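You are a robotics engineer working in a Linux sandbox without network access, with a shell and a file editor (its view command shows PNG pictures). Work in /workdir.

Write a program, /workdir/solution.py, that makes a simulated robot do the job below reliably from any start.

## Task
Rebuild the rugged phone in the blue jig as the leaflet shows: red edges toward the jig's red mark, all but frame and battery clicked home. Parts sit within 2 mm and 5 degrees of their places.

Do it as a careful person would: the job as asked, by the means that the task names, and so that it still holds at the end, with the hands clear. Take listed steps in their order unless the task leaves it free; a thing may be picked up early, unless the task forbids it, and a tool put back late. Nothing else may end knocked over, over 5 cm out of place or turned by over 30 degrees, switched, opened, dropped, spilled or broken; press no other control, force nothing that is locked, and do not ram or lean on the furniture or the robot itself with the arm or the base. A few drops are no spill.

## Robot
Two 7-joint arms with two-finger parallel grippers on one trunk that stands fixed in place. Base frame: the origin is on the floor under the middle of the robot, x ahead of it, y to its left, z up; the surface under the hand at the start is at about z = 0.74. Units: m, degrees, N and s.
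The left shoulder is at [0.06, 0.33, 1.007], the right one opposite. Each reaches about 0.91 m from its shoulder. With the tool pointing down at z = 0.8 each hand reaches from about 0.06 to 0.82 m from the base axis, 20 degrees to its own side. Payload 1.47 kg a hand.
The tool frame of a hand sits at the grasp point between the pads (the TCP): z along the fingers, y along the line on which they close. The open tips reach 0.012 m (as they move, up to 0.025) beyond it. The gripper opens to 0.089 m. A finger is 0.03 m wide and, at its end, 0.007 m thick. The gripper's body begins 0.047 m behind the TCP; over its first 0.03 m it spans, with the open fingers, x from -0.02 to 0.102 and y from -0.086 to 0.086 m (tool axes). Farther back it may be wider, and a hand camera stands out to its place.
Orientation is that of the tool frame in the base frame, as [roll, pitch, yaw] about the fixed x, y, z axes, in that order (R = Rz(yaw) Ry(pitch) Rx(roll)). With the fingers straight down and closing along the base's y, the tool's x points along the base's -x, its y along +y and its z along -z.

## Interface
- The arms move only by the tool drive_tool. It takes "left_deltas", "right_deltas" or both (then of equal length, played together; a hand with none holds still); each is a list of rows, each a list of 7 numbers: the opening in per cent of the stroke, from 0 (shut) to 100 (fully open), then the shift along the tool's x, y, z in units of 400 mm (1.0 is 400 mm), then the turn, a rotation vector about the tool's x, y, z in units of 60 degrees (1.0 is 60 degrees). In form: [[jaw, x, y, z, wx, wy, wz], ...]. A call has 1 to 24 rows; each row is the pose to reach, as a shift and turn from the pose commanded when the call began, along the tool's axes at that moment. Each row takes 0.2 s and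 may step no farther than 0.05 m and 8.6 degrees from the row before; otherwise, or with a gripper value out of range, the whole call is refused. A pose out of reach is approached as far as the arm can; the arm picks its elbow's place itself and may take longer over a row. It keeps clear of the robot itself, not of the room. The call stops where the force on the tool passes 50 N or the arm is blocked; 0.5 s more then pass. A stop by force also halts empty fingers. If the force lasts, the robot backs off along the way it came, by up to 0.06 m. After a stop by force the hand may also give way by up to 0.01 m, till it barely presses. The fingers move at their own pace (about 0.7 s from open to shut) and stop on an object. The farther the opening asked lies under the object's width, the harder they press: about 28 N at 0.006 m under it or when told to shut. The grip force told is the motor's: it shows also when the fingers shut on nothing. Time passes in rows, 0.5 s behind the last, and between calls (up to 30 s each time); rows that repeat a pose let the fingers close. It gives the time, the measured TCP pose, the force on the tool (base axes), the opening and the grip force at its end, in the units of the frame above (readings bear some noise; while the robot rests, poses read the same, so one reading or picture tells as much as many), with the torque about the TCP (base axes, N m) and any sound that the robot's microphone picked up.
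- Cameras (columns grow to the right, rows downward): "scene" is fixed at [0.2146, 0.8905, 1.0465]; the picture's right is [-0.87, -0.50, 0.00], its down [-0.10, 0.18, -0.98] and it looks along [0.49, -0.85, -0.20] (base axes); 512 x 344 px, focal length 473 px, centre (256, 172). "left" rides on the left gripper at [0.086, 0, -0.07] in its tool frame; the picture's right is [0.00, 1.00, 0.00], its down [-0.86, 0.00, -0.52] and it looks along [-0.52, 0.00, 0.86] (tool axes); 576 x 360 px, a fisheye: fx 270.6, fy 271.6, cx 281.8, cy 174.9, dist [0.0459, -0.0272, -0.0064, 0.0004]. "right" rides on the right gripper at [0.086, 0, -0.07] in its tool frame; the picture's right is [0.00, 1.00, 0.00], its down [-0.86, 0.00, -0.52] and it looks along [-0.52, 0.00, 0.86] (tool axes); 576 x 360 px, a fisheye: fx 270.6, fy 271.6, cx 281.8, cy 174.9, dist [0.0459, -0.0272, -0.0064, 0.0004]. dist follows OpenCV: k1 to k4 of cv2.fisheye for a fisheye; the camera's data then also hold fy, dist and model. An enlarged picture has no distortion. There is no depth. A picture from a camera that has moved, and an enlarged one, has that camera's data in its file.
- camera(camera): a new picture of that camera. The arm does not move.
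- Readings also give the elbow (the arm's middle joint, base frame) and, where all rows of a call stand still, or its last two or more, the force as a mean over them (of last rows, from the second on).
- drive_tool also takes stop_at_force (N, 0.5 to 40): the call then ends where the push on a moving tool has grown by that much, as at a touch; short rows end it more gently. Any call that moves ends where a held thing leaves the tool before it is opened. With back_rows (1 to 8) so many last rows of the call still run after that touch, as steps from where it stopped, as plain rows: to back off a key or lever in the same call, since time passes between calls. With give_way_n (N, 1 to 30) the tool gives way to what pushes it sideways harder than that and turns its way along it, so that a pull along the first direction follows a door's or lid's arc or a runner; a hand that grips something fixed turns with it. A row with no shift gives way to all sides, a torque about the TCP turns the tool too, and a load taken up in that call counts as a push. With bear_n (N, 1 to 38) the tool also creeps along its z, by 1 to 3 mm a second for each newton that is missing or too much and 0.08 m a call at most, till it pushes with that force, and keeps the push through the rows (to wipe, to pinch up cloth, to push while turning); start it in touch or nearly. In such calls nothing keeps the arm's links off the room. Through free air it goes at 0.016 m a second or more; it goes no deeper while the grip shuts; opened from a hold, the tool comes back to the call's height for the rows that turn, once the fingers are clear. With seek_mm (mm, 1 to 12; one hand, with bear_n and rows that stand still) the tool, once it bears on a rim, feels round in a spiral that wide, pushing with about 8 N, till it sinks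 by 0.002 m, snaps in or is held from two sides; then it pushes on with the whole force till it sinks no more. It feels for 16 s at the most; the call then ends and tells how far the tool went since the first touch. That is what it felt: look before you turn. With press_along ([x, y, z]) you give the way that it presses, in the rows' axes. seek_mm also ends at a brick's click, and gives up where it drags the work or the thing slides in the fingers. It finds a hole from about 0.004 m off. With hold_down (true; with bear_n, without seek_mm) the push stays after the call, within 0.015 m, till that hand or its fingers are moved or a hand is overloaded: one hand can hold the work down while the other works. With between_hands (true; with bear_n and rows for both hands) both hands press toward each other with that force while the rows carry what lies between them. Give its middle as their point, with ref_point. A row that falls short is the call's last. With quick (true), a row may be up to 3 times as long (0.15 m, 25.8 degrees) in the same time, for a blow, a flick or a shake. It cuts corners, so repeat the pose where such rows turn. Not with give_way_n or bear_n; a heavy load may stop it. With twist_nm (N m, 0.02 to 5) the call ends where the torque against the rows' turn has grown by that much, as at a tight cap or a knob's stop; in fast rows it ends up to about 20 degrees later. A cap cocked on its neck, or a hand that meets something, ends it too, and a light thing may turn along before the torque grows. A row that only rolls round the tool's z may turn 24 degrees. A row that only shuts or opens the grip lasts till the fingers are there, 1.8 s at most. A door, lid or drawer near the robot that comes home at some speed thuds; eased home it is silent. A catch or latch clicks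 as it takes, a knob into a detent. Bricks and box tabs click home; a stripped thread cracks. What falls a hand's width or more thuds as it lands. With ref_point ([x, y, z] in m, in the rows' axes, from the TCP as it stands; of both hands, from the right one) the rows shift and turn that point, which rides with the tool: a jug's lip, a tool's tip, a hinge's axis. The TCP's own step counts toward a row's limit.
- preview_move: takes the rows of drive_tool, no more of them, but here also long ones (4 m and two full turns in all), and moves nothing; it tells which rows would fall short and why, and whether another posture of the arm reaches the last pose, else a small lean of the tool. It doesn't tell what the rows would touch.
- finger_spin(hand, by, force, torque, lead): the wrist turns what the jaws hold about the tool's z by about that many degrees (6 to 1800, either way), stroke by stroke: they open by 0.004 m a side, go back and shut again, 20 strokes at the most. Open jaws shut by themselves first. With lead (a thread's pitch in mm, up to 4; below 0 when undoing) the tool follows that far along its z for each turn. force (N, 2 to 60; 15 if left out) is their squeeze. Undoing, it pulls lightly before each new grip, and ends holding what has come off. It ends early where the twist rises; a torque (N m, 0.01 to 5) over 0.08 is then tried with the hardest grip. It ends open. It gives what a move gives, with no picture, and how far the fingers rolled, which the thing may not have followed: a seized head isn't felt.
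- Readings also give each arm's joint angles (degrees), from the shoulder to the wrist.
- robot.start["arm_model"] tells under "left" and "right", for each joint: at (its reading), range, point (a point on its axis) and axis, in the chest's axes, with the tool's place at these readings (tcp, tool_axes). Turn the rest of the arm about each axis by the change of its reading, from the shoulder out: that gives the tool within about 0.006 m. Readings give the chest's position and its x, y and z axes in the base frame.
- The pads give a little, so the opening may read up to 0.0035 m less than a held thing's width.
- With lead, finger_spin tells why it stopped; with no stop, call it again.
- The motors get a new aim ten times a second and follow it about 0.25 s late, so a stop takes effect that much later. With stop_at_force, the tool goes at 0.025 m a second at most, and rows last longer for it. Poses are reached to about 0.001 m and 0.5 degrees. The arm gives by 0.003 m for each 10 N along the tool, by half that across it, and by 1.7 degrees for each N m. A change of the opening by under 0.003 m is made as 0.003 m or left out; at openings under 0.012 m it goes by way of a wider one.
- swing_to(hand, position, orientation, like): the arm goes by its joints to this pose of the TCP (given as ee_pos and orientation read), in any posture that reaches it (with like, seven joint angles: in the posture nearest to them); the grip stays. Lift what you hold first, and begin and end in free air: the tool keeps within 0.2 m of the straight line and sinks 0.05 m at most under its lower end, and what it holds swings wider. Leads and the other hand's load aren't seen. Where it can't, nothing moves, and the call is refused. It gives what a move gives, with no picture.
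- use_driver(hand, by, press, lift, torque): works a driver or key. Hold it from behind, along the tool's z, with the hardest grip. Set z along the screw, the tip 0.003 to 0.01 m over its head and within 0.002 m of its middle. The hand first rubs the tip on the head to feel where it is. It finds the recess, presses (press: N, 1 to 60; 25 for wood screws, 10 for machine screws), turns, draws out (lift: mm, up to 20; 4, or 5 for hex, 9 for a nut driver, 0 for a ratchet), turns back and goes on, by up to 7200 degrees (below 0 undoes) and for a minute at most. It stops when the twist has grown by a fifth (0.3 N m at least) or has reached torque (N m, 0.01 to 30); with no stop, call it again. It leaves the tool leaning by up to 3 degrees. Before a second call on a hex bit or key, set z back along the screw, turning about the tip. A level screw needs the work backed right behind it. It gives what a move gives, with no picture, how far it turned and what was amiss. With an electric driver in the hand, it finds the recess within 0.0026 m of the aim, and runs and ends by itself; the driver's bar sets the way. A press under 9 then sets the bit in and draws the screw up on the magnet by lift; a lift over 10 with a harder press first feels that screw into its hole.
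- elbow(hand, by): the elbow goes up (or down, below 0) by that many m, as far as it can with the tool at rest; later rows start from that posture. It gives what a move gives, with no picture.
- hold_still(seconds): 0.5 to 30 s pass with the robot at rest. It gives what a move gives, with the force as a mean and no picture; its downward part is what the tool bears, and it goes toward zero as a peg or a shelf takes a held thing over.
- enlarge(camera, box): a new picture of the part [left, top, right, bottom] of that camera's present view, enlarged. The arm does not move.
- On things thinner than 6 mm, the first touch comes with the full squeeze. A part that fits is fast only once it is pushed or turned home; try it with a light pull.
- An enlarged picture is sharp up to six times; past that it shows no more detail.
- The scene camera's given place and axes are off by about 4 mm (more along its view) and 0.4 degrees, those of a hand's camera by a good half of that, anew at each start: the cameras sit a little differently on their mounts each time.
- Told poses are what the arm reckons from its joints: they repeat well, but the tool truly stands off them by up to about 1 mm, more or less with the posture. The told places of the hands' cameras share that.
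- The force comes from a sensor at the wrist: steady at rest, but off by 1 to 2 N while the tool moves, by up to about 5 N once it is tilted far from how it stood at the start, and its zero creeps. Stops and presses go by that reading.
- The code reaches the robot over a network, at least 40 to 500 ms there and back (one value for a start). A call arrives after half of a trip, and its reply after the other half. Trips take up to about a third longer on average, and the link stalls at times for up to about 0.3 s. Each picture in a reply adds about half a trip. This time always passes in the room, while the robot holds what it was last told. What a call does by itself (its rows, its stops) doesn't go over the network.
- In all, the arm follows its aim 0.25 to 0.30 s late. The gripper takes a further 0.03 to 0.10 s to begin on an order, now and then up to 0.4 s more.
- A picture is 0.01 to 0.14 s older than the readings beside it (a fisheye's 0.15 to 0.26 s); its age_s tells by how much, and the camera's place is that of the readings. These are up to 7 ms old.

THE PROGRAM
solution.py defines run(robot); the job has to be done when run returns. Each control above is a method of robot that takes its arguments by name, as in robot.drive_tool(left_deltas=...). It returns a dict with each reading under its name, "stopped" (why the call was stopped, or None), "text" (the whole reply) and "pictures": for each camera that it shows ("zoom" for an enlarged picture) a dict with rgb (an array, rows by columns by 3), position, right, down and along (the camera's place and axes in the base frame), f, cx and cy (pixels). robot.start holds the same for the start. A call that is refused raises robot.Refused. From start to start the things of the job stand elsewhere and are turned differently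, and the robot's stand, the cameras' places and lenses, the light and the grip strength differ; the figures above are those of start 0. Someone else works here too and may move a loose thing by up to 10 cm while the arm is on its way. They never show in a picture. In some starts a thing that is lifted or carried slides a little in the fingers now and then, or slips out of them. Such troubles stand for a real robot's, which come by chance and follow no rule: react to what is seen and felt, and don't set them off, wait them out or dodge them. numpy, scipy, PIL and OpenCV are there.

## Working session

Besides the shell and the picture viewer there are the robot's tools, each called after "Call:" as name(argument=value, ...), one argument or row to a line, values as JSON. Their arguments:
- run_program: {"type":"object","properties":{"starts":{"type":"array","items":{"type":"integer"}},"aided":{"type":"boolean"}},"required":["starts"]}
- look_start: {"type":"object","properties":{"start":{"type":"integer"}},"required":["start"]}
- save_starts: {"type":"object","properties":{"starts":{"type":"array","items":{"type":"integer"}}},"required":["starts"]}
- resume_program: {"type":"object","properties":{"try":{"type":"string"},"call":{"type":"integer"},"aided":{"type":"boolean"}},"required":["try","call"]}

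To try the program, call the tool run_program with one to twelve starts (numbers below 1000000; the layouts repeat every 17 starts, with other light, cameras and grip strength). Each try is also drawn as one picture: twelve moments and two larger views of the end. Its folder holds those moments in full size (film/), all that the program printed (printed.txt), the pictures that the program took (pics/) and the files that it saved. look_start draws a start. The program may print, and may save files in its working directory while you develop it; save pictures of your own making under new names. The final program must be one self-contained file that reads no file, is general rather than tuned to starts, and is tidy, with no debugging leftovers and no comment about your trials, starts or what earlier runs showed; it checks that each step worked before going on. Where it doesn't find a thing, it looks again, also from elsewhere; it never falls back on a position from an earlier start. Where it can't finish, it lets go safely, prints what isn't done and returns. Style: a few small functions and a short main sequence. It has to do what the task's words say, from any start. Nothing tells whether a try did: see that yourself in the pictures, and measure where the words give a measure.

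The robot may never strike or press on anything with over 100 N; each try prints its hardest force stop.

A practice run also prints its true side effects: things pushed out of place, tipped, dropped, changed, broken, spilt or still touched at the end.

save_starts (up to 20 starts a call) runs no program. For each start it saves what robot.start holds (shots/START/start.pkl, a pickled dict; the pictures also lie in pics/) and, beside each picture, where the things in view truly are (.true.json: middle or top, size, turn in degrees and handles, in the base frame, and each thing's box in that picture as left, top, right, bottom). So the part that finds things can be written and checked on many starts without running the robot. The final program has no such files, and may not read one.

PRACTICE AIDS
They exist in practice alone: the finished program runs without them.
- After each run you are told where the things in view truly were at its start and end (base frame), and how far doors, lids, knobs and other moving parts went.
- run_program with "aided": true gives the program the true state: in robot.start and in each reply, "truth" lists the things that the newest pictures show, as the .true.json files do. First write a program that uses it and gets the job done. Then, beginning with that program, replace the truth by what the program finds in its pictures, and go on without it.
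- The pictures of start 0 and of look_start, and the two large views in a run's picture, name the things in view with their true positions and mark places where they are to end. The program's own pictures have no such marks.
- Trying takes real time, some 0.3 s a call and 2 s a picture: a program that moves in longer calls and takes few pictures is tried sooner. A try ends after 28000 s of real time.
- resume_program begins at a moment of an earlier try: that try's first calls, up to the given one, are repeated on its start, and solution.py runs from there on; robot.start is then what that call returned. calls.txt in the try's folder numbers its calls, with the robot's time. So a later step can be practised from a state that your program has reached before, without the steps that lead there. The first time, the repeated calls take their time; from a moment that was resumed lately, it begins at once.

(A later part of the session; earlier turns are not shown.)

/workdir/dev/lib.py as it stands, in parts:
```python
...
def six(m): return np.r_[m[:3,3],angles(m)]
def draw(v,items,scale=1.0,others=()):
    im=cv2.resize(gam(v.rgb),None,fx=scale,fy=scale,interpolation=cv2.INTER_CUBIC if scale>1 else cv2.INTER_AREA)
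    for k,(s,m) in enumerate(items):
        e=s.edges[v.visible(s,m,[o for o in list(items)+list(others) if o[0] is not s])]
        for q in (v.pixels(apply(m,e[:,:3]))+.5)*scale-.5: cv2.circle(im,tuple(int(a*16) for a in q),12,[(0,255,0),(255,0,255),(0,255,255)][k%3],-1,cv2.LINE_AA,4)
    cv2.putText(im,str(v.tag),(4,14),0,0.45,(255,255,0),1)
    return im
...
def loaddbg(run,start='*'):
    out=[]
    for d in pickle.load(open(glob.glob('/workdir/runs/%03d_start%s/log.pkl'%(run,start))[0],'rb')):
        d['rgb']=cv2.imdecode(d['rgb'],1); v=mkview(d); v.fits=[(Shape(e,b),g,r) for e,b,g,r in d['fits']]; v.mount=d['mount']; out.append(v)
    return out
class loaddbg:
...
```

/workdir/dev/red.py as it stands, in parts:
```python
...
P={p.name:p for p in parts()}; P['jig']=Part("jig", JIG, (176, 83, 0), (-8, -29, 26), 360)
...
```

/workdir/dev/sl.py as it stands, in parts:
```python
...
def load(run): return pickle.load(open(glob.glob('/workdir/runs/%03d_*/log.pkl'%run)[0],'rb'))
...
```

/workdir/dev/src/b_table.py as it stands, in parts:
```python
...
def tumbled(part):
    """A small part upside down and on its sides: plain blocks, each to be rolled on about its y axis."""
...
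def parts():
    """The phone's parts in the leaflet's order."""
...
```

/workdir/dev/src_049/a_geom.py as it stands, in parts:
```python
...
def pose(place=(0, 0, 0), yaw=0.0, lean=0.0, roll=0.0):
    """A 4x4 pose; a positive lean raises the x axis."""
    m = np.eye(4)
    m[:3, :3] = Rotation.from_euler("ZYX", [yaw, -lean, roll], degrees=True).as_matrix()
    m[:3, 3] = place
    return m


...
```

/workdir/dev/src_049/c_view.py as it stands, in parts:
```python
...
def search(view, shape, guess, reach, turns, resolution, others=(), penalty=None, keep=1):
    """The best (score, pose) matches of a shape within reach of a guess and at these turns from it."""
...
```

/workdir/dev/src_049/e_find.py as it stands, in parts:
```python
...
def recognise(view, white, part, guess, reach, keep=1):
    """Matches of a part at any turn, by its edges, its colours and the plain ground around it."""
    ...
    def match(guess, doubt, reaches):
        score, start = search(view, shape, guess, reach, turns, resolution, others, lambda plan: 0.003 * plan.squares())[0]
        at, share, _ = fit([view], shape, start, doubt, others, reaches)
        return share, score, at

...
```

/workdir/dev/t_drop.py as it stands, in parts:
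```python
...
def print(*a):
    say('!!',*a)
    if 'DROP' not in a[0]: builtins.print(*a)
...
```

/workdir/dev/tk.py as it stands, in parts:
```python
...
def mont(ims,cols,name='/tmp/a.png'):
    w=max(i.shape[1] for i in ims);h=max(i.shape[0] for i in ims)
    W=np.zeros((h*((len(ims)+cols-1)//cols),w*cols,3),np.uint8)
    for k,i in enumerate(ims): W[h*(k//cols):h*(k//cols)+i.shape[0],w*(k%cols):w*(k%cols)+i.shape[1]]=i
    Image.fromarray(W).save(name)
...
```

View /tmp/a.png

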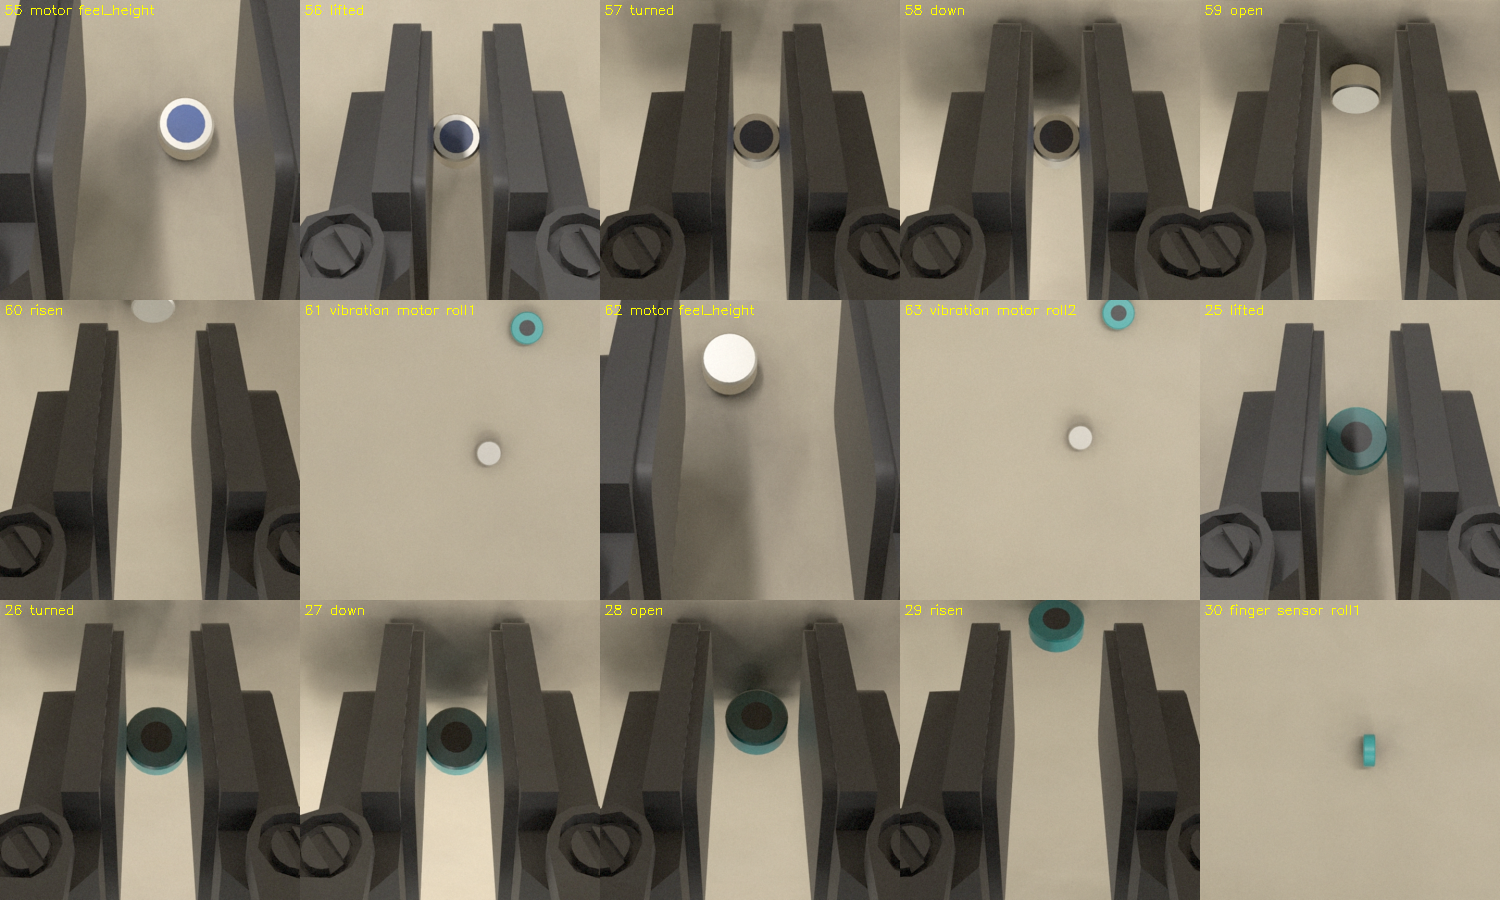

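```bash
cd /workdir/dev; cat > slips.py <<'E'
import glob,re,collections,sys
C=collections.Counter(); S=collections.Counter()
for f in sorted(glob.glob('/workdir/runs/0*_start*/dbg.txt')):
    run=int(f.split('/')[-2][:3])
    if run<int(sys.argv[1]) or run in (41,42,43,44,45,46,47,48,50,51): continue
    cur=None
    for l in open(f):
        m=re.match(r' pick (.*?) t\d+ J \[.*?\] (.*)',l)
        if m:
            ml=re.search(r'lean=([\d.]+)',m[2]); cur=(m[1],bool(ml and float(ml[1])>0))
        if l.startswith('  held') and cur: C[cur]+=1
        if 'left the tool' in l and cur: S[cur]+=1; print(f.split('/')[-2],cur,l[:75].strip())
for k in sorted(C): print(k,C[k],S[k])
E
python slips.py 28; grep -A3 "t262" /workdir/runs/051_start3/dbg.txt | cut -c1-200
```

```text
028_start13 ('screen frame', False) t107 [636.5 182.6 818.   86.9  -0.    0. ] F [ 0.   0.1 -0.2] w53.2 the
033_start1 ('thick battery', False) t701 [437.2 181.4 804.8  89.   -0.2   0.2] F [-0.1 -0.1 -0.8] w42.4 the
033_start12 ('screen frame', False) t113 [663.7 217.4 793.1  22.5   0.1  -0.2] F [ 0.1  0.5 -0.1] w52.8 the
033_start12 ('screen frame', False) t142 [624.5 210.  793.5  90.5  -0.   -0.1] F [0.2 0.5 0.7] w53.2 the he
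034_start31 ('card hatch', False) t1405 [478.6 177.9 809.6  91.2  -0.1   0.1] F [ 1.5  0.  -0.1] w27.2 th
036_start13 ('charging board', False) t518 [528.3 226.4 786.2 -57.1  -0.2  -0.3] F [0.2 0.6 0.4] w42.8 the he
036_start3 ('charging board', False) t512 [562.3 104.2 768.  113.8  -0.1  -0.8] F [-1.7  0.3  6.4] w43.2 the
037_start0 ('thick battery', False) t2025 [424.5 180.6 799.   -1.8   0.2  -0.2] F [ 0.9 -0.5  0.6] w48.4 th
037_start0 ('back shell', False) t2903 [588.  204.6 790.9  84.9   0.1  -0.3] F [ 0.8 -0.4  0.1] w52.7 th
037_start0 ('back shell', False) t2952 [579.9 210.  792.9  89.8  -0.2  -0.4] F [ 0.5 -0.5  4.4] w53.6 th
037_start13 ('large shield', False) t1900 [539.2 353.8 789.5 -82.9  -0.3  -0.1] F [-0.3  0.2  0.3] w12.4 th
037_start13 ('thick battery', False) t2682 [617.7  33.6 790.6  91.7  -0.2   0.1] F [0.3 0.7 0.3] w43.2 the h
038_start0 ('small shield', False) t2287 [464.8 239.4 799.9   3.4   0.8   0.2] F [ 0.6 -0.4  0.9] w11.2 th
040_start2 ('thick battery', True) t971 [698.3  59.5 792.2   1.1  20.3  -0. ] F [-1.1  0.8  1.7] w48.8 the
040_start2 ('thick battery', False) t1082 [465.6 187.5 791.4  89.8  -0.3   0.3] F [0.  1.  0.7] w42.9 the h
040_start23 ('main camera', False) t506 [488.1 429.5 790.1  -0.9   0.3  -0.1] F [-0.3  0.2 -0.3] w7.2 the
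040_start23 ('small shield', False) t699 [562.8 350.1 791.5 -90.7  -0.    0.2] F [ 0.   0.5 -0.1] w4.0 the
040_start37 ('screen frame', False) t138 [629.3 201.4 774.7  88.   -0.    0.1] F [-0.1  0.1  0.2] w53.2 the
040_start37 ('screen frame', False) t176 [560.5 206.2 789.6  89.7  -0.   -0.2] F [-0.6  0.   0.2] w52.8 the
040_start37 ('thick battery', False) t1043 [635.4 100.3 792.   96.8   0.1   0. ] F [ 0.  -0.6  0.6] w42.7 th
040_start37 ('thick battery', False) t1186 [424.6 190.4 791.1  90.5  -0.3   0.2] F [-0.2 -0.4  0.4] w43.0 th
040_start37 ('back shell', False) t1292 [674.4 197.  790.5  98.9  -0.3  -0.2] F [-0.4 -0.2  0.2] w53.2 th
040_start5 ('large shield', False) t574 [590.6 422.9 791.9 -93.4  -0.    0.2] F [ 0.4  0.2 -0.3] w13.1 the
040_start5 ('thick battery', False) t926 [429.2 228.5 791.5  86.2  -0.2   0. ] F [ 0.   0.2 -0.2] w42.5 the
049_start35 ('screen frame', False) t175 [558.2 213.7 789.5  69.4   0.2   0.1] F [-0.1  0.3  0.6] w53.6 the
049_start35 ('finger sensor', False) t1391 [495.5 203.3 790.2  92.5   0.2   0.3] F [0.  0.6 0.7] w5.9 the he
049_start43 ('large shield', False) t598 [608.4 373.4 789.6 -87.2  -0.    0.1] F [-0.2  0.2 -0.1] w13.3 the
049_start43 ('finger sensor', True) t1274 [711.4 417.6 792.    2.7  20.   -0.2] F [-0.5 -0.4  0. ] w5.9 the
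049_start43 ('finger sensor', False) t2945 [572.6 285.7 809.6  90.1  -0.    0. ] F [ 0.3  0.  -0.4] w5.6 the
049_start45 ('finger sensor', True) t1288 [432.5 258.1 811.   -5.2  19.9  -0.1] F [-0.2 -0.6 -0.1] w5.5 the
049_start45 ('finger sensor', False) t2379 [576.1 335.  809.4 -90.   -0.   -0.1] F [-0.5 -0.4 -0.2] w5.9 the
049_start48 ('logic board', False) t207 [632.1  18.1 788.3  90.   -0.1   0. ] F [0.1 0.5 0.4] w43.2 the he
049_start48 ('thick battery', False) t1462 [580.3 225.5 802.4 -89.5  -0.1  -0.4] F [0.5 0.2 0.2] w42.9 the h
049_start48 ('thick battery', False) t1565 [586.  188.2 805.3  89.8  -0.    0.1] F [ 0.3  0.9 -0.1] w43.2 th
049_start48 ('thick battery', False) t1672 [625.5 197.3 795.5  89.8   0.1  -0.2] F [0.4 0.6 0.4] w43.2 the h
('back shell', False) 52 3
('card hatch', False) 58 1
('card hatch', True) 7 0
('charging board', False) 66 2
('charging board', True) 3 0
('earpiece', False) 56 0
('finger sensor', False) 87 3
('finger sensor', True) 14 2
('large shield', False) 67 3
('lens cover', False) 55 0
('lens cover', True) 1 0
('logic board', False) 63 1
('loudspeaker', False) 61 0
('main camera', False) 57 1
('screen frame', False) 72 6
('small shield', False) 69 2
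('thick battery', False) 82 10
('thick battery', True) 17 1
('vibration motor', False) 62 0
('vibration motor', True) 1 0
('wide camera', False) 60 0
    t262 [391.1 187.5 768.3 -89.7  65.1  -0.3] F [ 1.2 -0.4  0.1] w0.0 touch
  z 739.75
  #38 measure [391.16 172.2  739.75  90.    -0.02   0.  ] d [ 0.54 -0.15  0.01 -0.  ] 0.76 1.00
!! finger sensor 2 it was not gripped
```

```bash
cd /workdir/dev; nproc; cat > fs.py <<'E'
from lib import *
import re,sys,multiprocessing as mp
cv2.setNumThreads(1)
def job(d):
    run,start=re.search(r'(\d+)_start(\d+)',d).groups(); V=loaddbg(int(run),start); P={p.name:p for p in parts()}
    white=np.median([np.median(v.image,axis=(0,1)) for v in V[0:16]],axis=0); cur=None; out=[]; held=False; seen=set()
    for l in open(d+'/dbg.txt'):
        m=re.match(r'== install (.*?)( t\d+.*)?$',l)
        if m: cur=P.get(m[1].strip()); held=False
        if l.startswith('  held'): held=True
        if l.startswith(' loosen'): held='x'
        if l.startswith('  stereo'): held=True
        m=re.match(r'  rec #(\d+) ([-\d.]+) \[(.*?)\]',l)
        if m and cur and cur.body and held!='x' and int(m[1]) not in seen:
            i=int(m[1]); seen.add(i); x=np.array(m[3].split(),float); g=pose(x[:3],90); v=V[i]
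            R=[recognise(v,white,f,g,35)[0] for f in [cur]+tumbled(cur)]
            near=recognise(v,white,tumbled(cur)[0],R[0][1],2)[0][0]
            out.append((int(run),int(start),i,cur.name,held,near,[(float(s),six(a)[:4]) for s,a in R]))
    return out
if __name__=='__main__':
    D=[d for r in sys.argv[1:] for d in sorted(glob.glob('/workdir/runs/%03d_*'%int(r))) if glob.glob(d+'/log.pkl')]
    with mp.Pool(8) as p: O=sum(p.map(job,D),[])
    pickle.dump(O,open('/tmp/fs.pkl','wb')); print(len(O))
E
time python fs.py 49 48 47 40
cat > fs2.py <<'E'
import pickle,numpy as np
np.set_printoptions(suppress=True,precision=2,linewidth=200)
O=pickle.load(open('/tmp/fs.pkl','rb'))
for n in dict.fromkeys(o[3] for o in O):
    A=[o for o in O if o[3]==n and o[6][0][0]>0.4]
    up=np.array([o[6][0][0] for o in A]); near=np.array([o[5] for o in A]); r=up/np.maximum(near,0.05)
    far=np.array([max([s for s,a in o[6][1:] if np.linalg.norm(a[:2]-o[6][0][1][:2])>4],default=0) for o in A])
    print('%-16s'%n,len(A),'up',np.percentile(up,[0,10,50,100]),'plain',np.percentile(near,[0,50,100]),'ratio',np.sort(r)[:8],'far',np.percentile(far,[50,90,100]))
E
python fs2.py
```

```text
2
824
wide camera      39 up [0.44 0.69 0.74 0.78] plain [0.41 0.85 0.89] ratio [0.8  0.83 0.83 0.85 0.85 0.86 0.86 0.86] far [0.   0.   0.48]
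earpiece         43 up [0.42 0.79 0.83 0.9 ] plain [-0.    0.46  0.53] ratio [1.6  1.65 1.67 1.68 1.69 1.7  1.71 1.73] far [0.   0.08 0.26]
main camera      38 up [0.51 0.61 0.66 0.7 ] plain [0.15 0.24 0.32] ratio [2.13 2.17 2.23 2.34 2.36 2.36 2.4  2.46] far [0.41 0.46 0.49]
large shield     47 up [0.42 0.5  0.67 0.74] plain [0.49 0.81 0.89] ratio [0.55 0.56 0.68 0.69 0.77 0.78 0.78 0.79] far [0.49 0.54 0.58]
small shield     46 up [0.45 0.62 0.67 0.74] plain [0.51 0.85 0.89] ratio [0.72 0.72 0.72 0.73 0.75 0.75 0.76 0.76] far [0.42 0.47 0.5 ]
vibration motor  36 up [0.67 0.71 0.79 0.87] plain [0.08 0.13 0.22] ratio [3.67 3.91 4.27 4.28 4.53 4.9  4.92 5.05] far [0.3  0.33 0.42]
loudspeaker      56 up [0.4  0.42 0.86 0.93] plain [0.12 0.51 0.59] ratio [1.17 1.19 1.3  1.32 1.36 1.39 1.45 1.51] far [0.4  0.46 0.49]
lens cover       43 up [0.47 0.75 0.8  0.86] plain [0.44 0.76 0.84] ratio [0.94 0.99 1.   1.   1.   1.01 1.01 1.01] far [0.44 0.46 0.51]
finger sensor    73 up [0.41 0.44 0.84 0.92] plain [0.45 0.81 0.92] ratio [0.46 0.47 0.47 0.49 0.5  0.5  0.5  0.52] far [0.22 0.27 0.28]
card hatch       47 up [0.62 0.69 0.75 0.84] plain [0.53 0.65 0.74] ratio [1.02 1.03 1.04 1.07 1.07 1.09 1.1  1.1 ] far [0.61 0.65 0.67]
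numpy/_core/fromnumeric.py:3860: RuntimeWarning: Mean of empty slice.
  return _methods._mean(a, axis=axis, dtype=dtype,
numpy/_core/_methods.py:144: RuntimeWarning: invalid value encountered in scalar divide
  ret = ret.dtype.type(ret / rcount)
numpy/_core/fromnumeric.py:3860: RuntimeWarning: Mean of empty slice.
  return _methods._mean(a, axis=axis, dtype=dtype,
numpy/_core/_methods.py:144: RuntimeWarning: invalid value encountered in scalar divide
  ret = ret.dtype.type(ret / rcount)

real	8m44.172s
user	17m0.118s
sys	0m5.505s
```

```bash
cd /workdir/dev; cat > fs3.py <<'E'
import pickle,numpy as np
from lib import *
O=pickle.load(open('/tmp/fs.pkl','rb')); P={p.name:p for p in parts()}; n=0; W=[]
for run,start,i,name,held,near,R in O:
    up,a=R[0]; best=(up,0)
    for k,(s,b) in enumerate(R[1:],1):
        if np.linalg.norm(a[:2]-b[:2])<P[name].radius and up>0.63*s: continue
        best=max(best,(s*(0.8 if k==1 else 0.72),k))
    n+=bool(held)
    if best[1] and held: print(run,start,i,name,'up %.2f'%up,a[:2].round(),'form',best[1],'%.2f'%R[best[1]][0],R[best[1]][1].round()); W.append((run,start,i,name,best[1],R[best[1]][1],a))
print(n)
ims=[]; last=None
for run,start,i,name,k,b,a in W:
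    if (run,start,name,k)==last: continue
    last=(run,start,name,k)
    v=loaddbg(run,start)[i]; v.tag='%d_%d %s'%(run,start,v.tag); ims.append(draw(v,[(tumbled(P[name])[k-1].shape,pose(b[:3],b[3]))],300/576))
mont(ims[:30],6)
E
python fs3.py
```

```text
49 43 112 finger sensor up 0.41 [729. 462.] form 1 0.83 [729. 461. 744.  90.]
49 43 129 finger sensor up 0.47 [728. 461.] form 1 0.78 [728. 461. 751.  90.]
49 43 134 finger sensor up 0.45 [437. 205.] form 1 0.90 [437. 205. 740.  90.]
49 43 151 finger sensor up 0.49 [438. 205.] form 1 0.86 [438. 205. 751.  90.]
49 43 158 finger sensor up 0.36 [575. 287.] form 1 0.78 [575. 287. 773.  90.]
49 43 175 finger sensor up 0.15 [577. 286.] form 1 0.51 [574. 287. 751.  90.]
49 43 176 finger sensor up -0.00 [782. 482.] form 1 0.05 [782. 481. 751.  90.]
49 43 177 finger sensor up -0.04 [619. 473.] form 2 0.00 [619. 474. 751.   5.]
49 43 178 finger sensor up -0.03 [565. 417.] form 2 0.00 [548. 394. 751.  93.]
49 43 179 finger sensor up -0.05 [727. 478.] form 1 0.01 [730. 478. 751.  90.]
49 43 186 finger sensor up 0.35 [574. 287.] form 1 0.76 [574. 287. 772.  90.]
49 43 203 finger sensor up 0.17 [576. 285.] form 1 0.55 [573. 288. 751.  90.]
49 43 210 finger sensor up 0.37 [575. 287.] form 1 0.80 [575. 287. 772.  90.]
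49 43 227 finger sensor up 0.02 [783. 481.] form 1 0.07 [783. 481. 751.  90.]
49 43 228 finger sensor up 0.15 [576. 285.] form 1 0.51 [574. 287. 751.  90.]
49 43 230 finger sensor up -0.05 [618. 473.] form 2 -0.02 [618. 474. 751.   5.]
49 43 231 finger sensor up -0.01 [565. 417.] form 2 0.01 [547. 394. 751.  93.]
49 43 238 finger sensor up 0.34 [575. 286.] form 1 0.78 [575. 286. 773.  90.]
49 43 255 finger sensor up 0.16 [577. 287.] form 1 0.56 [574. 286. 751.  90.]
49 43 256 finger sensor up 0.01 [783. 481.] form 1 0.06 [783. 480. 751.  90.]
49 43 257 finger sensor up -0.03 [566. 416.] form 2 -0.00 [548. 392. 751.  93.]
49 43 264 finger sensor up 0.35 [575. 286.] form 1 0.78 [575. 286. 772.  90.]
49 43 281 finger sensor up 0.17 [576. 288.] form 1 0.54 [573. 286. 751.  90.]
49 43 288 finger sensor up 0.36 [575. 286.] form 1 0.78 [575. 286. 772.  90.]
49 43 305 finger sensor up 0.17 [576. 288.] form 1 0.54 [574. 285. 751.  90.]
49 43 306 finger sensor up 0.02 [783. 481.] form 1 0.07 [783. 481. 751.  90.]
49 43 307 finger sensor up 0.07 [819. 547.] form 2 0.11 [845. 546. 751.   0.]
49 43 308 finger sensor up -0.03 [619. 472.] form 2 -0.02 [619. 472. 751.   5.]
49 43 309 finger sensor up -0.04 [566. 417.] form 2 -0.00 [548. 393. 751.  93.]
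49 43 316 finger sensor up 0.37 [575. 286.] form 1 0.79 [575. 286. 772.  90.]
49 43 333 finger sensor up 0.15 [575. 285.] form 1 0.50 [574. 285. 751.  90.]
49 43 334 finger sensor up -0.01 [783. 480.] form 1 0.04 [783. 480. 751.  90.]
49 43 335 finger sensor up -0.06 [729. 477.] form 1 -0.01 [730. 476. 751.  90.]
49 43 342 finger sensor up 0.33 [574. 286.] form 1 0.77 [574. 286. 772.  90.]
49 43 359 finger sensor up 0.18 [575. 284.] form 1 0.57 [572. 286. 751.  90.]
49 43 366 finger sensor up 0.38 [575. 286.] form 1 0.81 [575. 286. 773.  90.]
49 43 383 finger sensor up -0.00 [783. 481.] form 2 0.05 [780. 487. 751.  93.]
49 43 384 finger sensor up 0.14 [573. 286.] form 1 0.50 [574. 286. 751.  90.]
49 43 386 finger sensor up -0.03 [730. 477.] form 1 0.03 [730. 477. 751.  90.]
49 43 387 finger sensor up -0.05 [618. 472.] form 2 -0.01 [619. 471. 751.   5.]
49 43 394 finger sensor up 0.36 [575. 286.] form 1 0.79 [575. 286. 772.  90.]
49 43 411 finger sensor up 0.18 [576. 288.] form 1 0.56 [573. 285. 751.  90.]
49 43 412 finger sensor up 0.01 [783. 481.] form 1 0.05 [783. 480. 751.  90.]
49 43 413 finger sensor up -0.05 [566. 416.] form 2 -0.01 [548. 392. 751.  93.]
49 43 414 finger sensor up -0.07 [730. 477.] form 1 -0.01 [730. 477. 751.  90.]
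49 43 418 finger sensor up 0.34 [575. 285.] form 1 0.80 [575. 286. 771.  90.]
49 43 435 finger sensor up 0.18 [575. 288.] form 1 0.53 [573. 285. 751.  90.]
49 43 440 finger sensor up 0.43 [427. 228.] form 1 0.92 [427. 228. 740.  90.]
49 43 457 finger sensor up 0.44 [428. 228.] form 1 0.86 [428. 228. 751.  90.]
49 43 461 finger sensor up 0.21 [552. 277.] form 1 0.66 [552. 278. 771.  90.]
49 43 478 finger sensor up 0.09 [551. 277.] form 1 0.54 [551. 277. 751.  90.]
49 43 479 finger sensor up 0.00 [783. 480.] form 1 0.05 [783. 480. 751.  90.]
49 43 480 finger sensor up -0.04 [730. 477.] form 1 0.03 [730. 477. 751.  90.]
49 43 481 finger sensor up -0.07 [566. 416.] form 2 -0.04 [548. 392. 751.  93.]
49 43 482 finger sensor up -0.07 [564. 469.] form 1 0.03 [564. 469. 751.  90.]
49 43 487 finger sensor up 0.43 [426. 225.] form 1 0.92 [426. 225. 740.  90.]
49 43 504 finger sensor up 0.44 [427. 225.] form 1 0.85 [427. 225. 751.  90.]
49 45 93 finger sensor up 0.41 [430. 278.] form 1 0.88 [430. 278. 745.  90.]
49 45 110 finger sensor up 0.47 [431. 278.] form 1 0.83 [430. 278. 751.  90.]
49 45 117 finger sensor up 0.37 [575. 335.] form 1 0.77 [575. 335. 773.  90.]
49 45 134 finger sensor up 0.17 [576. 338.] form 1 0.53 [573. 336. 751.  90.]
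49 45 141 finger sensor up 0.38 [575. 336.] form 1 0.78 [576. 336. 773.  90.]
49 45 159 finger sensor up -0.09 [561. 482.] form 2 -0.05 [542. 460. 751.  88.]
49 45 160 finger sensor up -0.06 [540. 241.] form 2 0.14 [557. 225. 751.  88.]
49 45 161 finger sensor up -0.05 [621. 530.] form 2 -0.00 [622. 531. 751. 176.]
49 45 162 finger sensor up -0.04 [786. 518.] form 1 0.02 [786. 517. 751.  90.]
49 45 169 finger sensor up 0.38 [576. 336.] form 1 0.77 [576. 336. 773.  90.]
49 45 186 finger sensor up 0.16 [574. 335.] form 1 0.53 [574. 335. 751.  90.]
49 45 193 finger sensor up 0.37 [575. 336.] form 1 0.77 [576. 336. 773.  90.]
49 45 210 finger sensor up 0.16 [574. 337.] form 1 0.52 [574. 336. 751.  90.]
49 45 217 finger sensor up 0.38 [575. 335.] form 1 0.79 [575. 335. 773.  90.]
49 45 235 finger sensor up -0.04 [561. 482.] form 2 -0.04 [541. 460. 751.  88.]
49 45 236 finger sensor up -0.05 [540. 241.] form 2 0.13 [571. 225. 751.  88.]
49 45 237 finger sensor up -0.04 [786. 518.] form 1 0.03 [785. 517. 751.  90.]
49 45 238 finger sensor up -0.06 [622. 530.] form 2 -0.01 [622. 531. 751. 176.]
49 45 245 finger sensor up 0.39 [575. 336.] form 1 0.80 [575. 336. 773.  90.]
49 45 262 finger sensor up 0.16 [573. 336.] form 1 0.53 [574. 335. 751.  90.]
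49 45 266 finger sensor up 0.13 [561. 334.] form 1 0.61 [562. 334. 772.  90.]
49 45 283 finger sensor up -0.06 [560. 334.] form 1 0.50 [560. 334. 751.  90.]
49 45 284 finger sensor up -0.03 [786. 518.] form 1 0.03 [786. 518. 751.  90.]
49 45 285 finger sensor up -0.01 [610. 378.] form 1 0.18 [586. 366. 751.  90.]
49 45 286 finger sensor up -0.08 [621. 530.] form 2 -0.05 [622. 531. 751. 176.]
49 45 287 finger sensor up -0.07 [730. 521.] form 1 -0.04 [733. 521. 751.  90.]
49 45 292 finger sensor up 0.45 [425. 255.] form 1 0.92 [425. 255. 740.  90.]
49 45 309 finger sensor up 0.47 [426. 255.] form 1 0.85 [426. 255. 751.  90.]
49 45 316 finger sensor up 0.39 [576. 336.] form 1 0.77 [576. 336. 773.  90.]
49 45 333 finger sensor up 0.16 [574. 335.] form 1 0.51 [574. 335. 751.  90.]
49 45 340 finger sensor up 0.35 [575. 335.] form 1 0.72 [575. 336. 773.  90.]
49 45 357 finger sensor up 0.18 [576. 337.] form 1 0.55 [573. 336. 751.  90.]
49 45 364 finger sensor up 0.38 [575. 335.] form 1 0.78 [576. 335. 773.  90.]
49 45 382 finger sensor up -0.05 [562. 482.] form 2 -0.05 [541. 460. 751.  88.]
49 45 383 finger sensor up -0.06 [566. 534.] form 1 0.04 [566. 534. 751.  90.]
49 45 384 finger sensor up -0.05 [540. 241.] form 2 0.14 [558. 225. 751.  88.]
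49 45 385 finger sensor up -0.13 [ 368. -129.] form 2 0.03 [ 358. -116.  751.   88.]
49 45 392 finger sensor up 0.38 [576. 336.] form 1 0.79 [576. 336. 773.  90.]
49 45 409 finger sensor up 0.14 [571. 335.] form 1 0.50 [574. 335. 751.  90.]
49 45 416 finger sensor up 0.38 [575. 335.] form 1 0.75 [576. 335. 773.  90.]
49 45 433 finger sensor up 0.18 [574. 335.] form 1 0.54 [574. 335. 751.  90.]
48 13 136 wide camera up 0.13 [560. 277.] form 1 0.52 [561. 277. 751.   0.]
48 13 137 wide camera up 0.17 [673. 366.] form 1 0.32 [672. 367. 751.  91.]
48 13 138 wide camera up 0.14 [561. 144.] form 1 0.52 [561. 144. 751.   0.]
48 13 139 wide camera up 0.23 [491. 395.] form 1 0.39 [492. 397. 751.   5.]
48 13 182 large shield up 0.28 [554. 340.] form 1 0.53 [527. 309. 744. 180.]
48 13 199 large shield up 0.24 [517.  33.] form 1 0.52 [536.  34. 751.   0.]
48 13 200 large shield up 0.33 [528. 111.] form 1 0.67 [528. 112. 751. 180.]
48 13 201 large shield up 0.32 [555. 340.] form 1 0.56 [527. 309. 751.   0.]
48 13 202 large shield up 0.26 [611. 360.] form 1 0.55 [611. 360. 751.  98.]
48 13 203 large shield up 0.24 [451.  39.] form 1 0.48 [452.  22. 751. 180.]
48 16 163 large shield up 0.27 [535. 302.] form 1 0.46 [535. 303. 762.  93.]
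48 16 180 large shield up 0.35 [527. 161.] form 1 0.68 [527. 161. 751.   0.]
48 16 181 large shield up 0.26 [550.  70.] form 1 0.52 [550.  70. 751.   0.]
48 16 182 large shield up 0.32 [615. 415.] form 1 0.56 [612. 415. 751.  87.]
48 16 183 large shield up 0.25 [555. 418.] form 1 0.44 [555. 418. 751.  87.]
48 16 184 large shield up 0.26 [465.  77.] form 1 0.50 [465.  77. 751.   0.]
48 16 207 large shield up 0.26 [550.  70.] form 1 0.56 [531.  70. 751.   0.]
48 16 208 large shield up 0.35 [527. 161.] form 1 0.67 [527. 161. 751. 180.]
48 16 209 large shield up 0.31 [615. 414.] form 1 0.59 [614. 414. 751.  90.]
48 16 210 large shield up 0.27 [465.  61.] form 1 0.50 [465.  77. 751.   0.]
48 16 224 small shield up -0.05 [531. 355.] form 1 0.15 [531. 356. 761.   0.]
48 16 241 small shield up 0.26 [520. 249.] form 1 0.48 [520. 249. 751.   0.]
48 16 246 small shield up 0.06 [530. 330.] form 1 0.26 [530. 330. 742. 178.]
48 16 263 small shield up 0.25 [520. 249.] form 1 0.52 [520. 249. 751.   0.]
48 16 264 small shield up 0.26 [521. 249.] form 1 0.52 [521. 249. 751.   0.]
48 16 269 small shield up -0.03 [532. 332.] form 2 0.12 [537. 337. 767.  90.]
48 16 286 small shield up 0.24 [520. 249.] form 1 0.50 [520. 249. 751.   0.]
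48 16 287 small shield up 0.25 [520. 249.] form 1 0.50 [520. 249. 751.   0.]
48 16 288 small shield up -0.04 [623. 224.] form 2 0.27 [622. 251. 751. 176.]
48 16 289 small shield up -0.01 [689. 234.] form 1 0.30 [693. 211. 751. 175.]
48 16 290 small shield up -0.03 [687. 212.] form 1 0.23 [687. 212. 751. 175.]
48 16 295 small shield up -0.10 [533. 332.] form 2 0.08 [538. 337. 767.  94.]
48 16 312 small shield up 0.24 [520. 249.] form 1 0.47 [520. 249. 751.   0.]
48 16 317 small shield up -0.10 [532. 332.] form 3 0.08 [546. 328. 766.  89.]
48 16 334 small shield up 0.26 [521. 249.] form 1 0.52 [521. 249. 751.   0.]
48 16 335 small shield up 0.24 [521. 249.] form 1 0.49 [521. 249. 751.   0.]
48 16 340 small shield up -0.13 [532. 334.] form 3 0.11 [546. 328. 765.  89.]
48 16 357 small shield up 0.25 [521. 248.] form 1 0.50 [521. 249. 751.   0.]
48 16 358 small shield up 0.26 [521. 249.] form 1 0.48 [521. 249. 751.   0.]
48 16 359 small shield up -0.04 [623. 225.] form 2 0.28 [621. 251. 751. 176.]
48 16 360 small shield up -0.01 [687. 212.] form 1 0.30 [687. 212. 751. 175.]
48 16 361 small shield up -0.04 [687. 212.] form 2 0.23 [684. 214. 751. 176.]
48 3 263 wide camera up 0.24 [485. 419.] form 1 0.42 [482. 421. 751.  86.]
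48 3 264 wide camera up 0.12 [660. 356.] form 1 0.35 [658. 344. 751.  86.]
48 3 266 wide camera up 0.14 [557. 144.] form 1 0.48 [560. 143. 751.   0.]
48 3 267 wide camera up 0.14 [560. 277.] form 1 0.49 [560. 277. 751.   0.]
48 3 294 earpiece up 0.16 [595. 418.] form 1 0.33 [595. 412. 751.  84.]
48 3 380 vibration motor up 0.15 [583. 276.] form 1 0.63 [583. 276. 744.  90.]
48 3 397 vibration motor up 0.09 [583. 276.] form 1 0.56 [583. 276. 751.  90.]
48 3 398 vibration motor up 0.11 [652. 401.] form 1 0.40 [653. 401. 751.  90.]
48 3 399 vibration motor up 0.18 [525. 111.] form 1 0.62 [525. 111. 751.  90.]
48 3 400 vibration motor up 0.08 [489. 189.] form 2 0.36 [517. 196. 751.   0.]
48 3 401 vibration motor up 0.06 [488. 178.] form 2 0.39 [517. 223. 751.   0.]
48 3 427 loudspeaker up 0.21 [577. 295.] form 1 0.53 [576. 295. 751.  25.]
48 3 434 loudspeaker up 0.29 [535. 238.] form 1 0.38 [538. 268. 760.  89.]
48 3 460 loudspeaker up 0.29 [535. 238.] form 1 0.37 [538. 268. 760.  89.]
48 3 478 loudspeaker up 0.17 [608. 317.] form 1 0.54 [576. 295. 751.  25.]
48 3 503 loudspeaker up 0.20 [577. 296.] form 1 0.55 [576. 295. 751.  25.]
48 3 557 loudspeaker up 0.21 [577. 295.] form 1 0.53 [576. 295. 751.  25.]
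48 3 582 loudspeaker up 0.21 [577. 295.] form 1 0.53 [576. 295. 751.  25.]
48 7 127 main camera up 0.31 [536. 284.] form 1 0.40 [531. 310. 762.   0.]
48 7 171 large shield up 0.36 [527. 111.] form 1 0.67 [527. 111. 751.   0.]
48 7 172 large shield up 0.27 [611. 359.] form 1 0.58 [614. 358. 751.  90.]
48 7 174 large shield up 0.28 [528. 309.] form 1 0.58 [527. 309. 751. 180.]
48 7 175 large shield up 0.22 [630.  40.] form 1 0.51 [630.  40. 751.   0.]
48 7 212 small shield up 0.23 [522. 200.] form 1 0.47 [522. 200. 751.   0.]
48 7 279 loudspeaker up 0.27 [525. 307.] form 2 0.39 [496. 300. 751.  89.]
47 13 41 wide camera up 0.15 [560. 276.] form 1 0.51 [560. 276. 762.   0.]
47 13 58 wide camera up 0.17 [672. 365.] form 1 0.31 [672. 366. 751.  91.]
47 13 59 wide camera up 0.11 [559. 277.] form 1 0.45 [561. 277. 751.   0.]
47 13 60 wide camera up 0.13 [560. 143.] form 1 0.46 [561. 143. 751.   0.]
47 13 61 wide camera up 0.25 [491. 395.] form 1 0.40 [492. 396. 751.  96.]
47 13 62 wide camera up 0.14 [490. 143.] form 1 0.42 [489. 143. 751.   0.]
47 13 67 wide camera up 0.12 [561. 277.] form 1 0.46 [560. 277. 750.   0.]
47 13 85 main camera up 0.13 [559. 275.] form 2 0.31 [533. 310. 744. 179.]
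47 13 103 main camera up 0.18 [761. 495.] form 2 0.35 [793. 530. 751.   0.]
47 13 108 main camera up 0.11 [560. 277.] form 1 0.41 [531. 311. 752.   0.]
47 13 129 large shield up 0.23 [536.  33.] form 1 0.51 [536.  33. 751.   0.]
47 13 130 large shield up 0.31 [528. 111.] form 1 0.63 [528. 111. 751. 180.]
47 13 131 large shield up 0.26 [609. 359.] form 1 0.55 [609. 359. 751.  98.]
47 13 132 large shield up 0.23 [451.  38.] form 1 0.46 [451.  38. 751.   0.]
47 13 140 small shield up 0.21 [557. 312.] form 1 0.59 [557. 312. 756.  94.]
47 13 157 small shield up 0.25 [557. 312.] form 1 0.69 [557. 312. 751.  94.]
47 13 158 small shield up 0.23 [522. 198.] form 1 0.49 [522. 199. 751.   0.]
47 13 159 small shield up 0.21 [521. 198.] form 1 0.49 [521. 198. 751.   0.]
47 13 164 small shield up 0.31 [557. 313.] form 1 0.75 [557. 313. 745.  94.]
47 13 167 vibration motor up 0.12 [669. 407.] form 1 0.60 [669. 407. 744.  90.]
47 13 184 vibration motor up 0.06 [712. 423.] form 2 0.32 [728. 448. 751.  94.]
47 13 185 vibration motor up 0.13 [526. 110.] form 1 0.60 [526. 110. 751.  90.]
47 13 186 vibration motor up 0.12 [488. 211.] form 2 0.38 [517. 221. 751.   0.]
47 13 187 vibration motor up 0.13 [488. 178.] form 2 0.36 [517. 196. 751.   0.]
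47 13 188 vibration motor up 0.08 [668. 407.] form 1 0.56 [668. 407. 751.  90.]
47 13 193 vibration motor up 0.12 [390. 152.] form 1 0.64 [389. 152. 740.  90.]
47 13 232 finger sensor up -0.01 [522. 267.] form 1 0.27 [525. 236. 771.  90.]
47 16 38 wide camera up 0.31 [497. 376.] form 1 0.77 [497. 376. 744.  80.]
47 16 55 wide camera up 0.32 [498. 376.] form 1 0.79 [498. 376. 751.  80.]
47 16 56 wide camera up 0.26 [503. 469.] form 1 0.42 [504. 471. 751.   0.]
47 16 57 wide camera up 0.17 [678. 411.] form 2 0.39 [653. 417. 751. 175.]
47 16 58 wide camera up 0.14 [560. 327.] form 1 0.51 [560. 327. 751.   0.]
47 16 59 wide camera up 0.14 [560. 193.] form 1 0.48 [560. 193. 751.   0.]
47 16 64 wide camera up 0.31 [497. 376.] form 1 0.75 [497. 376. 740.  80.]
47 16 81 main camera up 0.24 [501. 375.] form 1 0.39 [484. 396. 756.   0.]
47 16 99 main camera up 0.28 [498. 377.] form 1 0.48 [528. 362. 751.   0.]
47 16 100 main camera up 0.17 [761. 546.] form 2 0.31 [793. 569. 751.   0.]
47 16 105 main camera up 0.29 [497. 376.] form 1 0.45 [529. 362. 740.  88.]
47 16 111 large shield up 0.35 [568. 374.] form 1 0.71 [568. 374. 744.  42.]
47 16 128 large shield up 0.25 [568. 375.] form 1 0.57 [568. 375. 751.  42.]
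47 16 129 large shield up 0.38 [527. 161.] form 1 0.67 [527. 161. 751. 180.]
47 16 130 large shield up 0.32 [550.  70.] form 1 0.60 [550.  70. 751.   0.]
47 16 131 large shield up 0.31 [615. 415.] form 1 0.58 [614. 414. 751.  87.]
47 16 132 large shield up 0.26 [555. 417.] form 1 0.44 [555. 417. 751.  87.]
47 16 137 large shield up 0.47 [385. 205.] form 1 0.83 [385. 205. 740.  42.]
47 16 140 small shield up 0.18 [522. 269.] form 1 0.42 [522. 269. 763.   0.]
47 16 157 small shield up 0.21 [536. 366.] form 1 0.48 [537. 367. 751. 143.]
47 16 158 small shield up 0.25 [521. 249.] form 1 0.48 [521. 249. 751.   0.]
47 16 163 small shield up 0.23 [521. 249.] form 1 0.48 [521. 249. 754.   0.]
47 16 166 vibration motor up 0.11 [583. 311.] form 1 0.63 [583. 311. 752.  90.]
47 16 183 vibration motor up 0.06 [583. 312.] form 1 0.57 [583. 311. 751.  90.]
47 16 184 vibration motor up 0.05 [726. 462.] form 2 0.32 [745. 484. 751.  88.]
47 16 185 vibration motor up 0.15 [524. 160.] form 1 0.58 [524. 160. 751.  90.]
47 16 186 vibration motor up 0.11 [501. 418.] form 1 0.43 [502. 417. 751.  90.]
47 16 187 vibration motor up 0.10 [487. 228.] form 2 0.39 [517. 272. 751.   0.]
47 16 192 vibration motor up 0.12 [411. 273.] form 1 0.63 [411. 273. 740.  90.]
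47 16 195 loudspeaker up 0.25 [538. 271.] form 1 0.43 [534. 296. 752.  89.]
47 16 290 finger sensor up 0.56 [620. 301.] form 1 0.91 [620. 301. 740.  90.]
47 16 295 finger sensor up 0.45 [394. 275.] form 1 0.89 [394. 275. 740.  90.]
47 3 73 earpiece up 0.20 [596. 418.] form 1 0.34 [596. 412. 751.  84.]
47 3 81 main camera up 0.14 [559. 277.] form 2 0.38 [533. 312. 744.   0.]
47 3 99 main camera up 0.23 [761. 497.] form 2 0.34 [793. 523. 751.   0.]
47 3 124 large shield up 0.37 [527. 111.] form 1 0.67 [527. 112. 751.   0.]
47 3 125 large shield up 0.26 [588. 357.] form 1 0.55 [589. 357. 751.  84.]
47 3 127 large shield up 0.28 [528. 309.] form 1 0.57 [527. 309. 751. 180.]
47 3 128 large shield up 0.23 [611.  39.] form 1 0.51 [611.  39. 751.  96.]
47 3 136 small shield up 0.19 [514. 254.] form 1 0.38 [515. 255. 762.  21.]
47 3 153 small shield up 0.23 [522. 199.] form 1 0.50 [522. 199. 751.   0.]
47 3 155 small shield up -0.04 [531. 402.] form 3 0.27 [534. 405. 751.  42.]
47 6 40 wide camera up 0.16 [560. 278.] form 1 0.52 [560. 278. 761.   0.]
47 6 57 wide camera up 0.31 [448. 310.] form 1 0.65 [448. 311. 751. 102.]
47 6 58 wide camera up 0.25 [489. 432.] form 1 0.43 [489. 432. 751.  91.]
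47 6 59 wide camera up 0.13 [665. 375.] form 2 0.34 [667. 369. 751.  91.]
47 6 60 wide camera up 0.12 [559. 278.] form 1 0.47 [560. 278. 751.   0.]
47 6 61 wide camera up 0.13 [559. 144.] form 1 0.45 [561. 144. 751.   0.]
47 6 66 wide camera up 0.13 [561. 278.] form 1 0.49 [561. 278. 751.   0.]
47 6 83 main camera up 0.12 [559. 278.] form 2 0.37 [533. 313. 744.   0.]
47 6 107 main camera up 0.12 [559. 279.] form 1 0.34 [531. 313. 751. 180.]
47 6 111 large shield up 0.30 [554. 317.] form 1 0.59 [554. 317. 756. 104.]
47 6 128 large shield up 0.26 [591.  28.] form 1 0.55 [591.  28. 751.   0.]
47 6 129 large shield up 0.30 [603. 378.] form 1 0.55 [603. 378. 751.  90.]
47 6 130 large shield up 0.31 [523. 112.] form 1 0.64 [527. 112. 751.   0.]
47 6 131 large shield up 0.19 [555. 318.] form 1 0.47 [555. 318. 751. 104.]
47 6 132 large shield up 0.20 [506.  34.] form 1 0.41 [506.  18. 751. 180.]
47 6 137 large shield up 0.47 [385. 185.] form 1 0.85 [385. 185. 740. 104.]
47 6 154 vibration motor up 0.13 [606. 299.] form 1 0.63 [606. 300. 744.  90.]
47 6 171 vibration motor up 0.04 [715. 428.] form 2 0.33 [733. 449. 751.  88.]
47 6 172 vibration motor up 0.22 [525. 112.] form 1 0.65 [525. 112. 751.  90.]
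47 6 173 vibration motor up 0.11 [606. 300.] form 1 0.59 [606. 300. 751.  90.]
47 6 174 vibration motor up 0.13 [658. 429.] form 1 0.39 [658. 430. 751.  90.]
47 6 175 vibration motor up 0.14 [489. 380.] form 1 0.41 [490. 380. 751.  90.]
47 6 179 vibration motor up 0.13 [606. 299.] form 1 0.62 [605. 299. 740.  90.]
47 6 220 finger sensor up 0.17 [572. 288.] form 2 0.63 [572. 288. 751.  22.]
47 6 237 finger sensor up 0.19 [573. 288.] form 2 0.57 [572. 289. 751.  22.]
47 6 238 finger sensor up 0.09 [763. 497.] form 1 0.14 [763. 497. 751.  90.]
47 6 239 finger sensor up 0.04 [450. 309.] form 2 0.07 [483. 279. 751.   0.]
47 6 240 finger sensor up -0.01 [710. 428.] form 2 -0.00 [711. 434. 751.  88.]
47 6 241 finger sensor up -0.03 [545. 431.] form 2 -0.01 [545. 431. 751.   0.]
47 6 246 finger sensor up 0.20 [572. 288.] form 2 0.56 [573. 288. 748.  22.]
505
```

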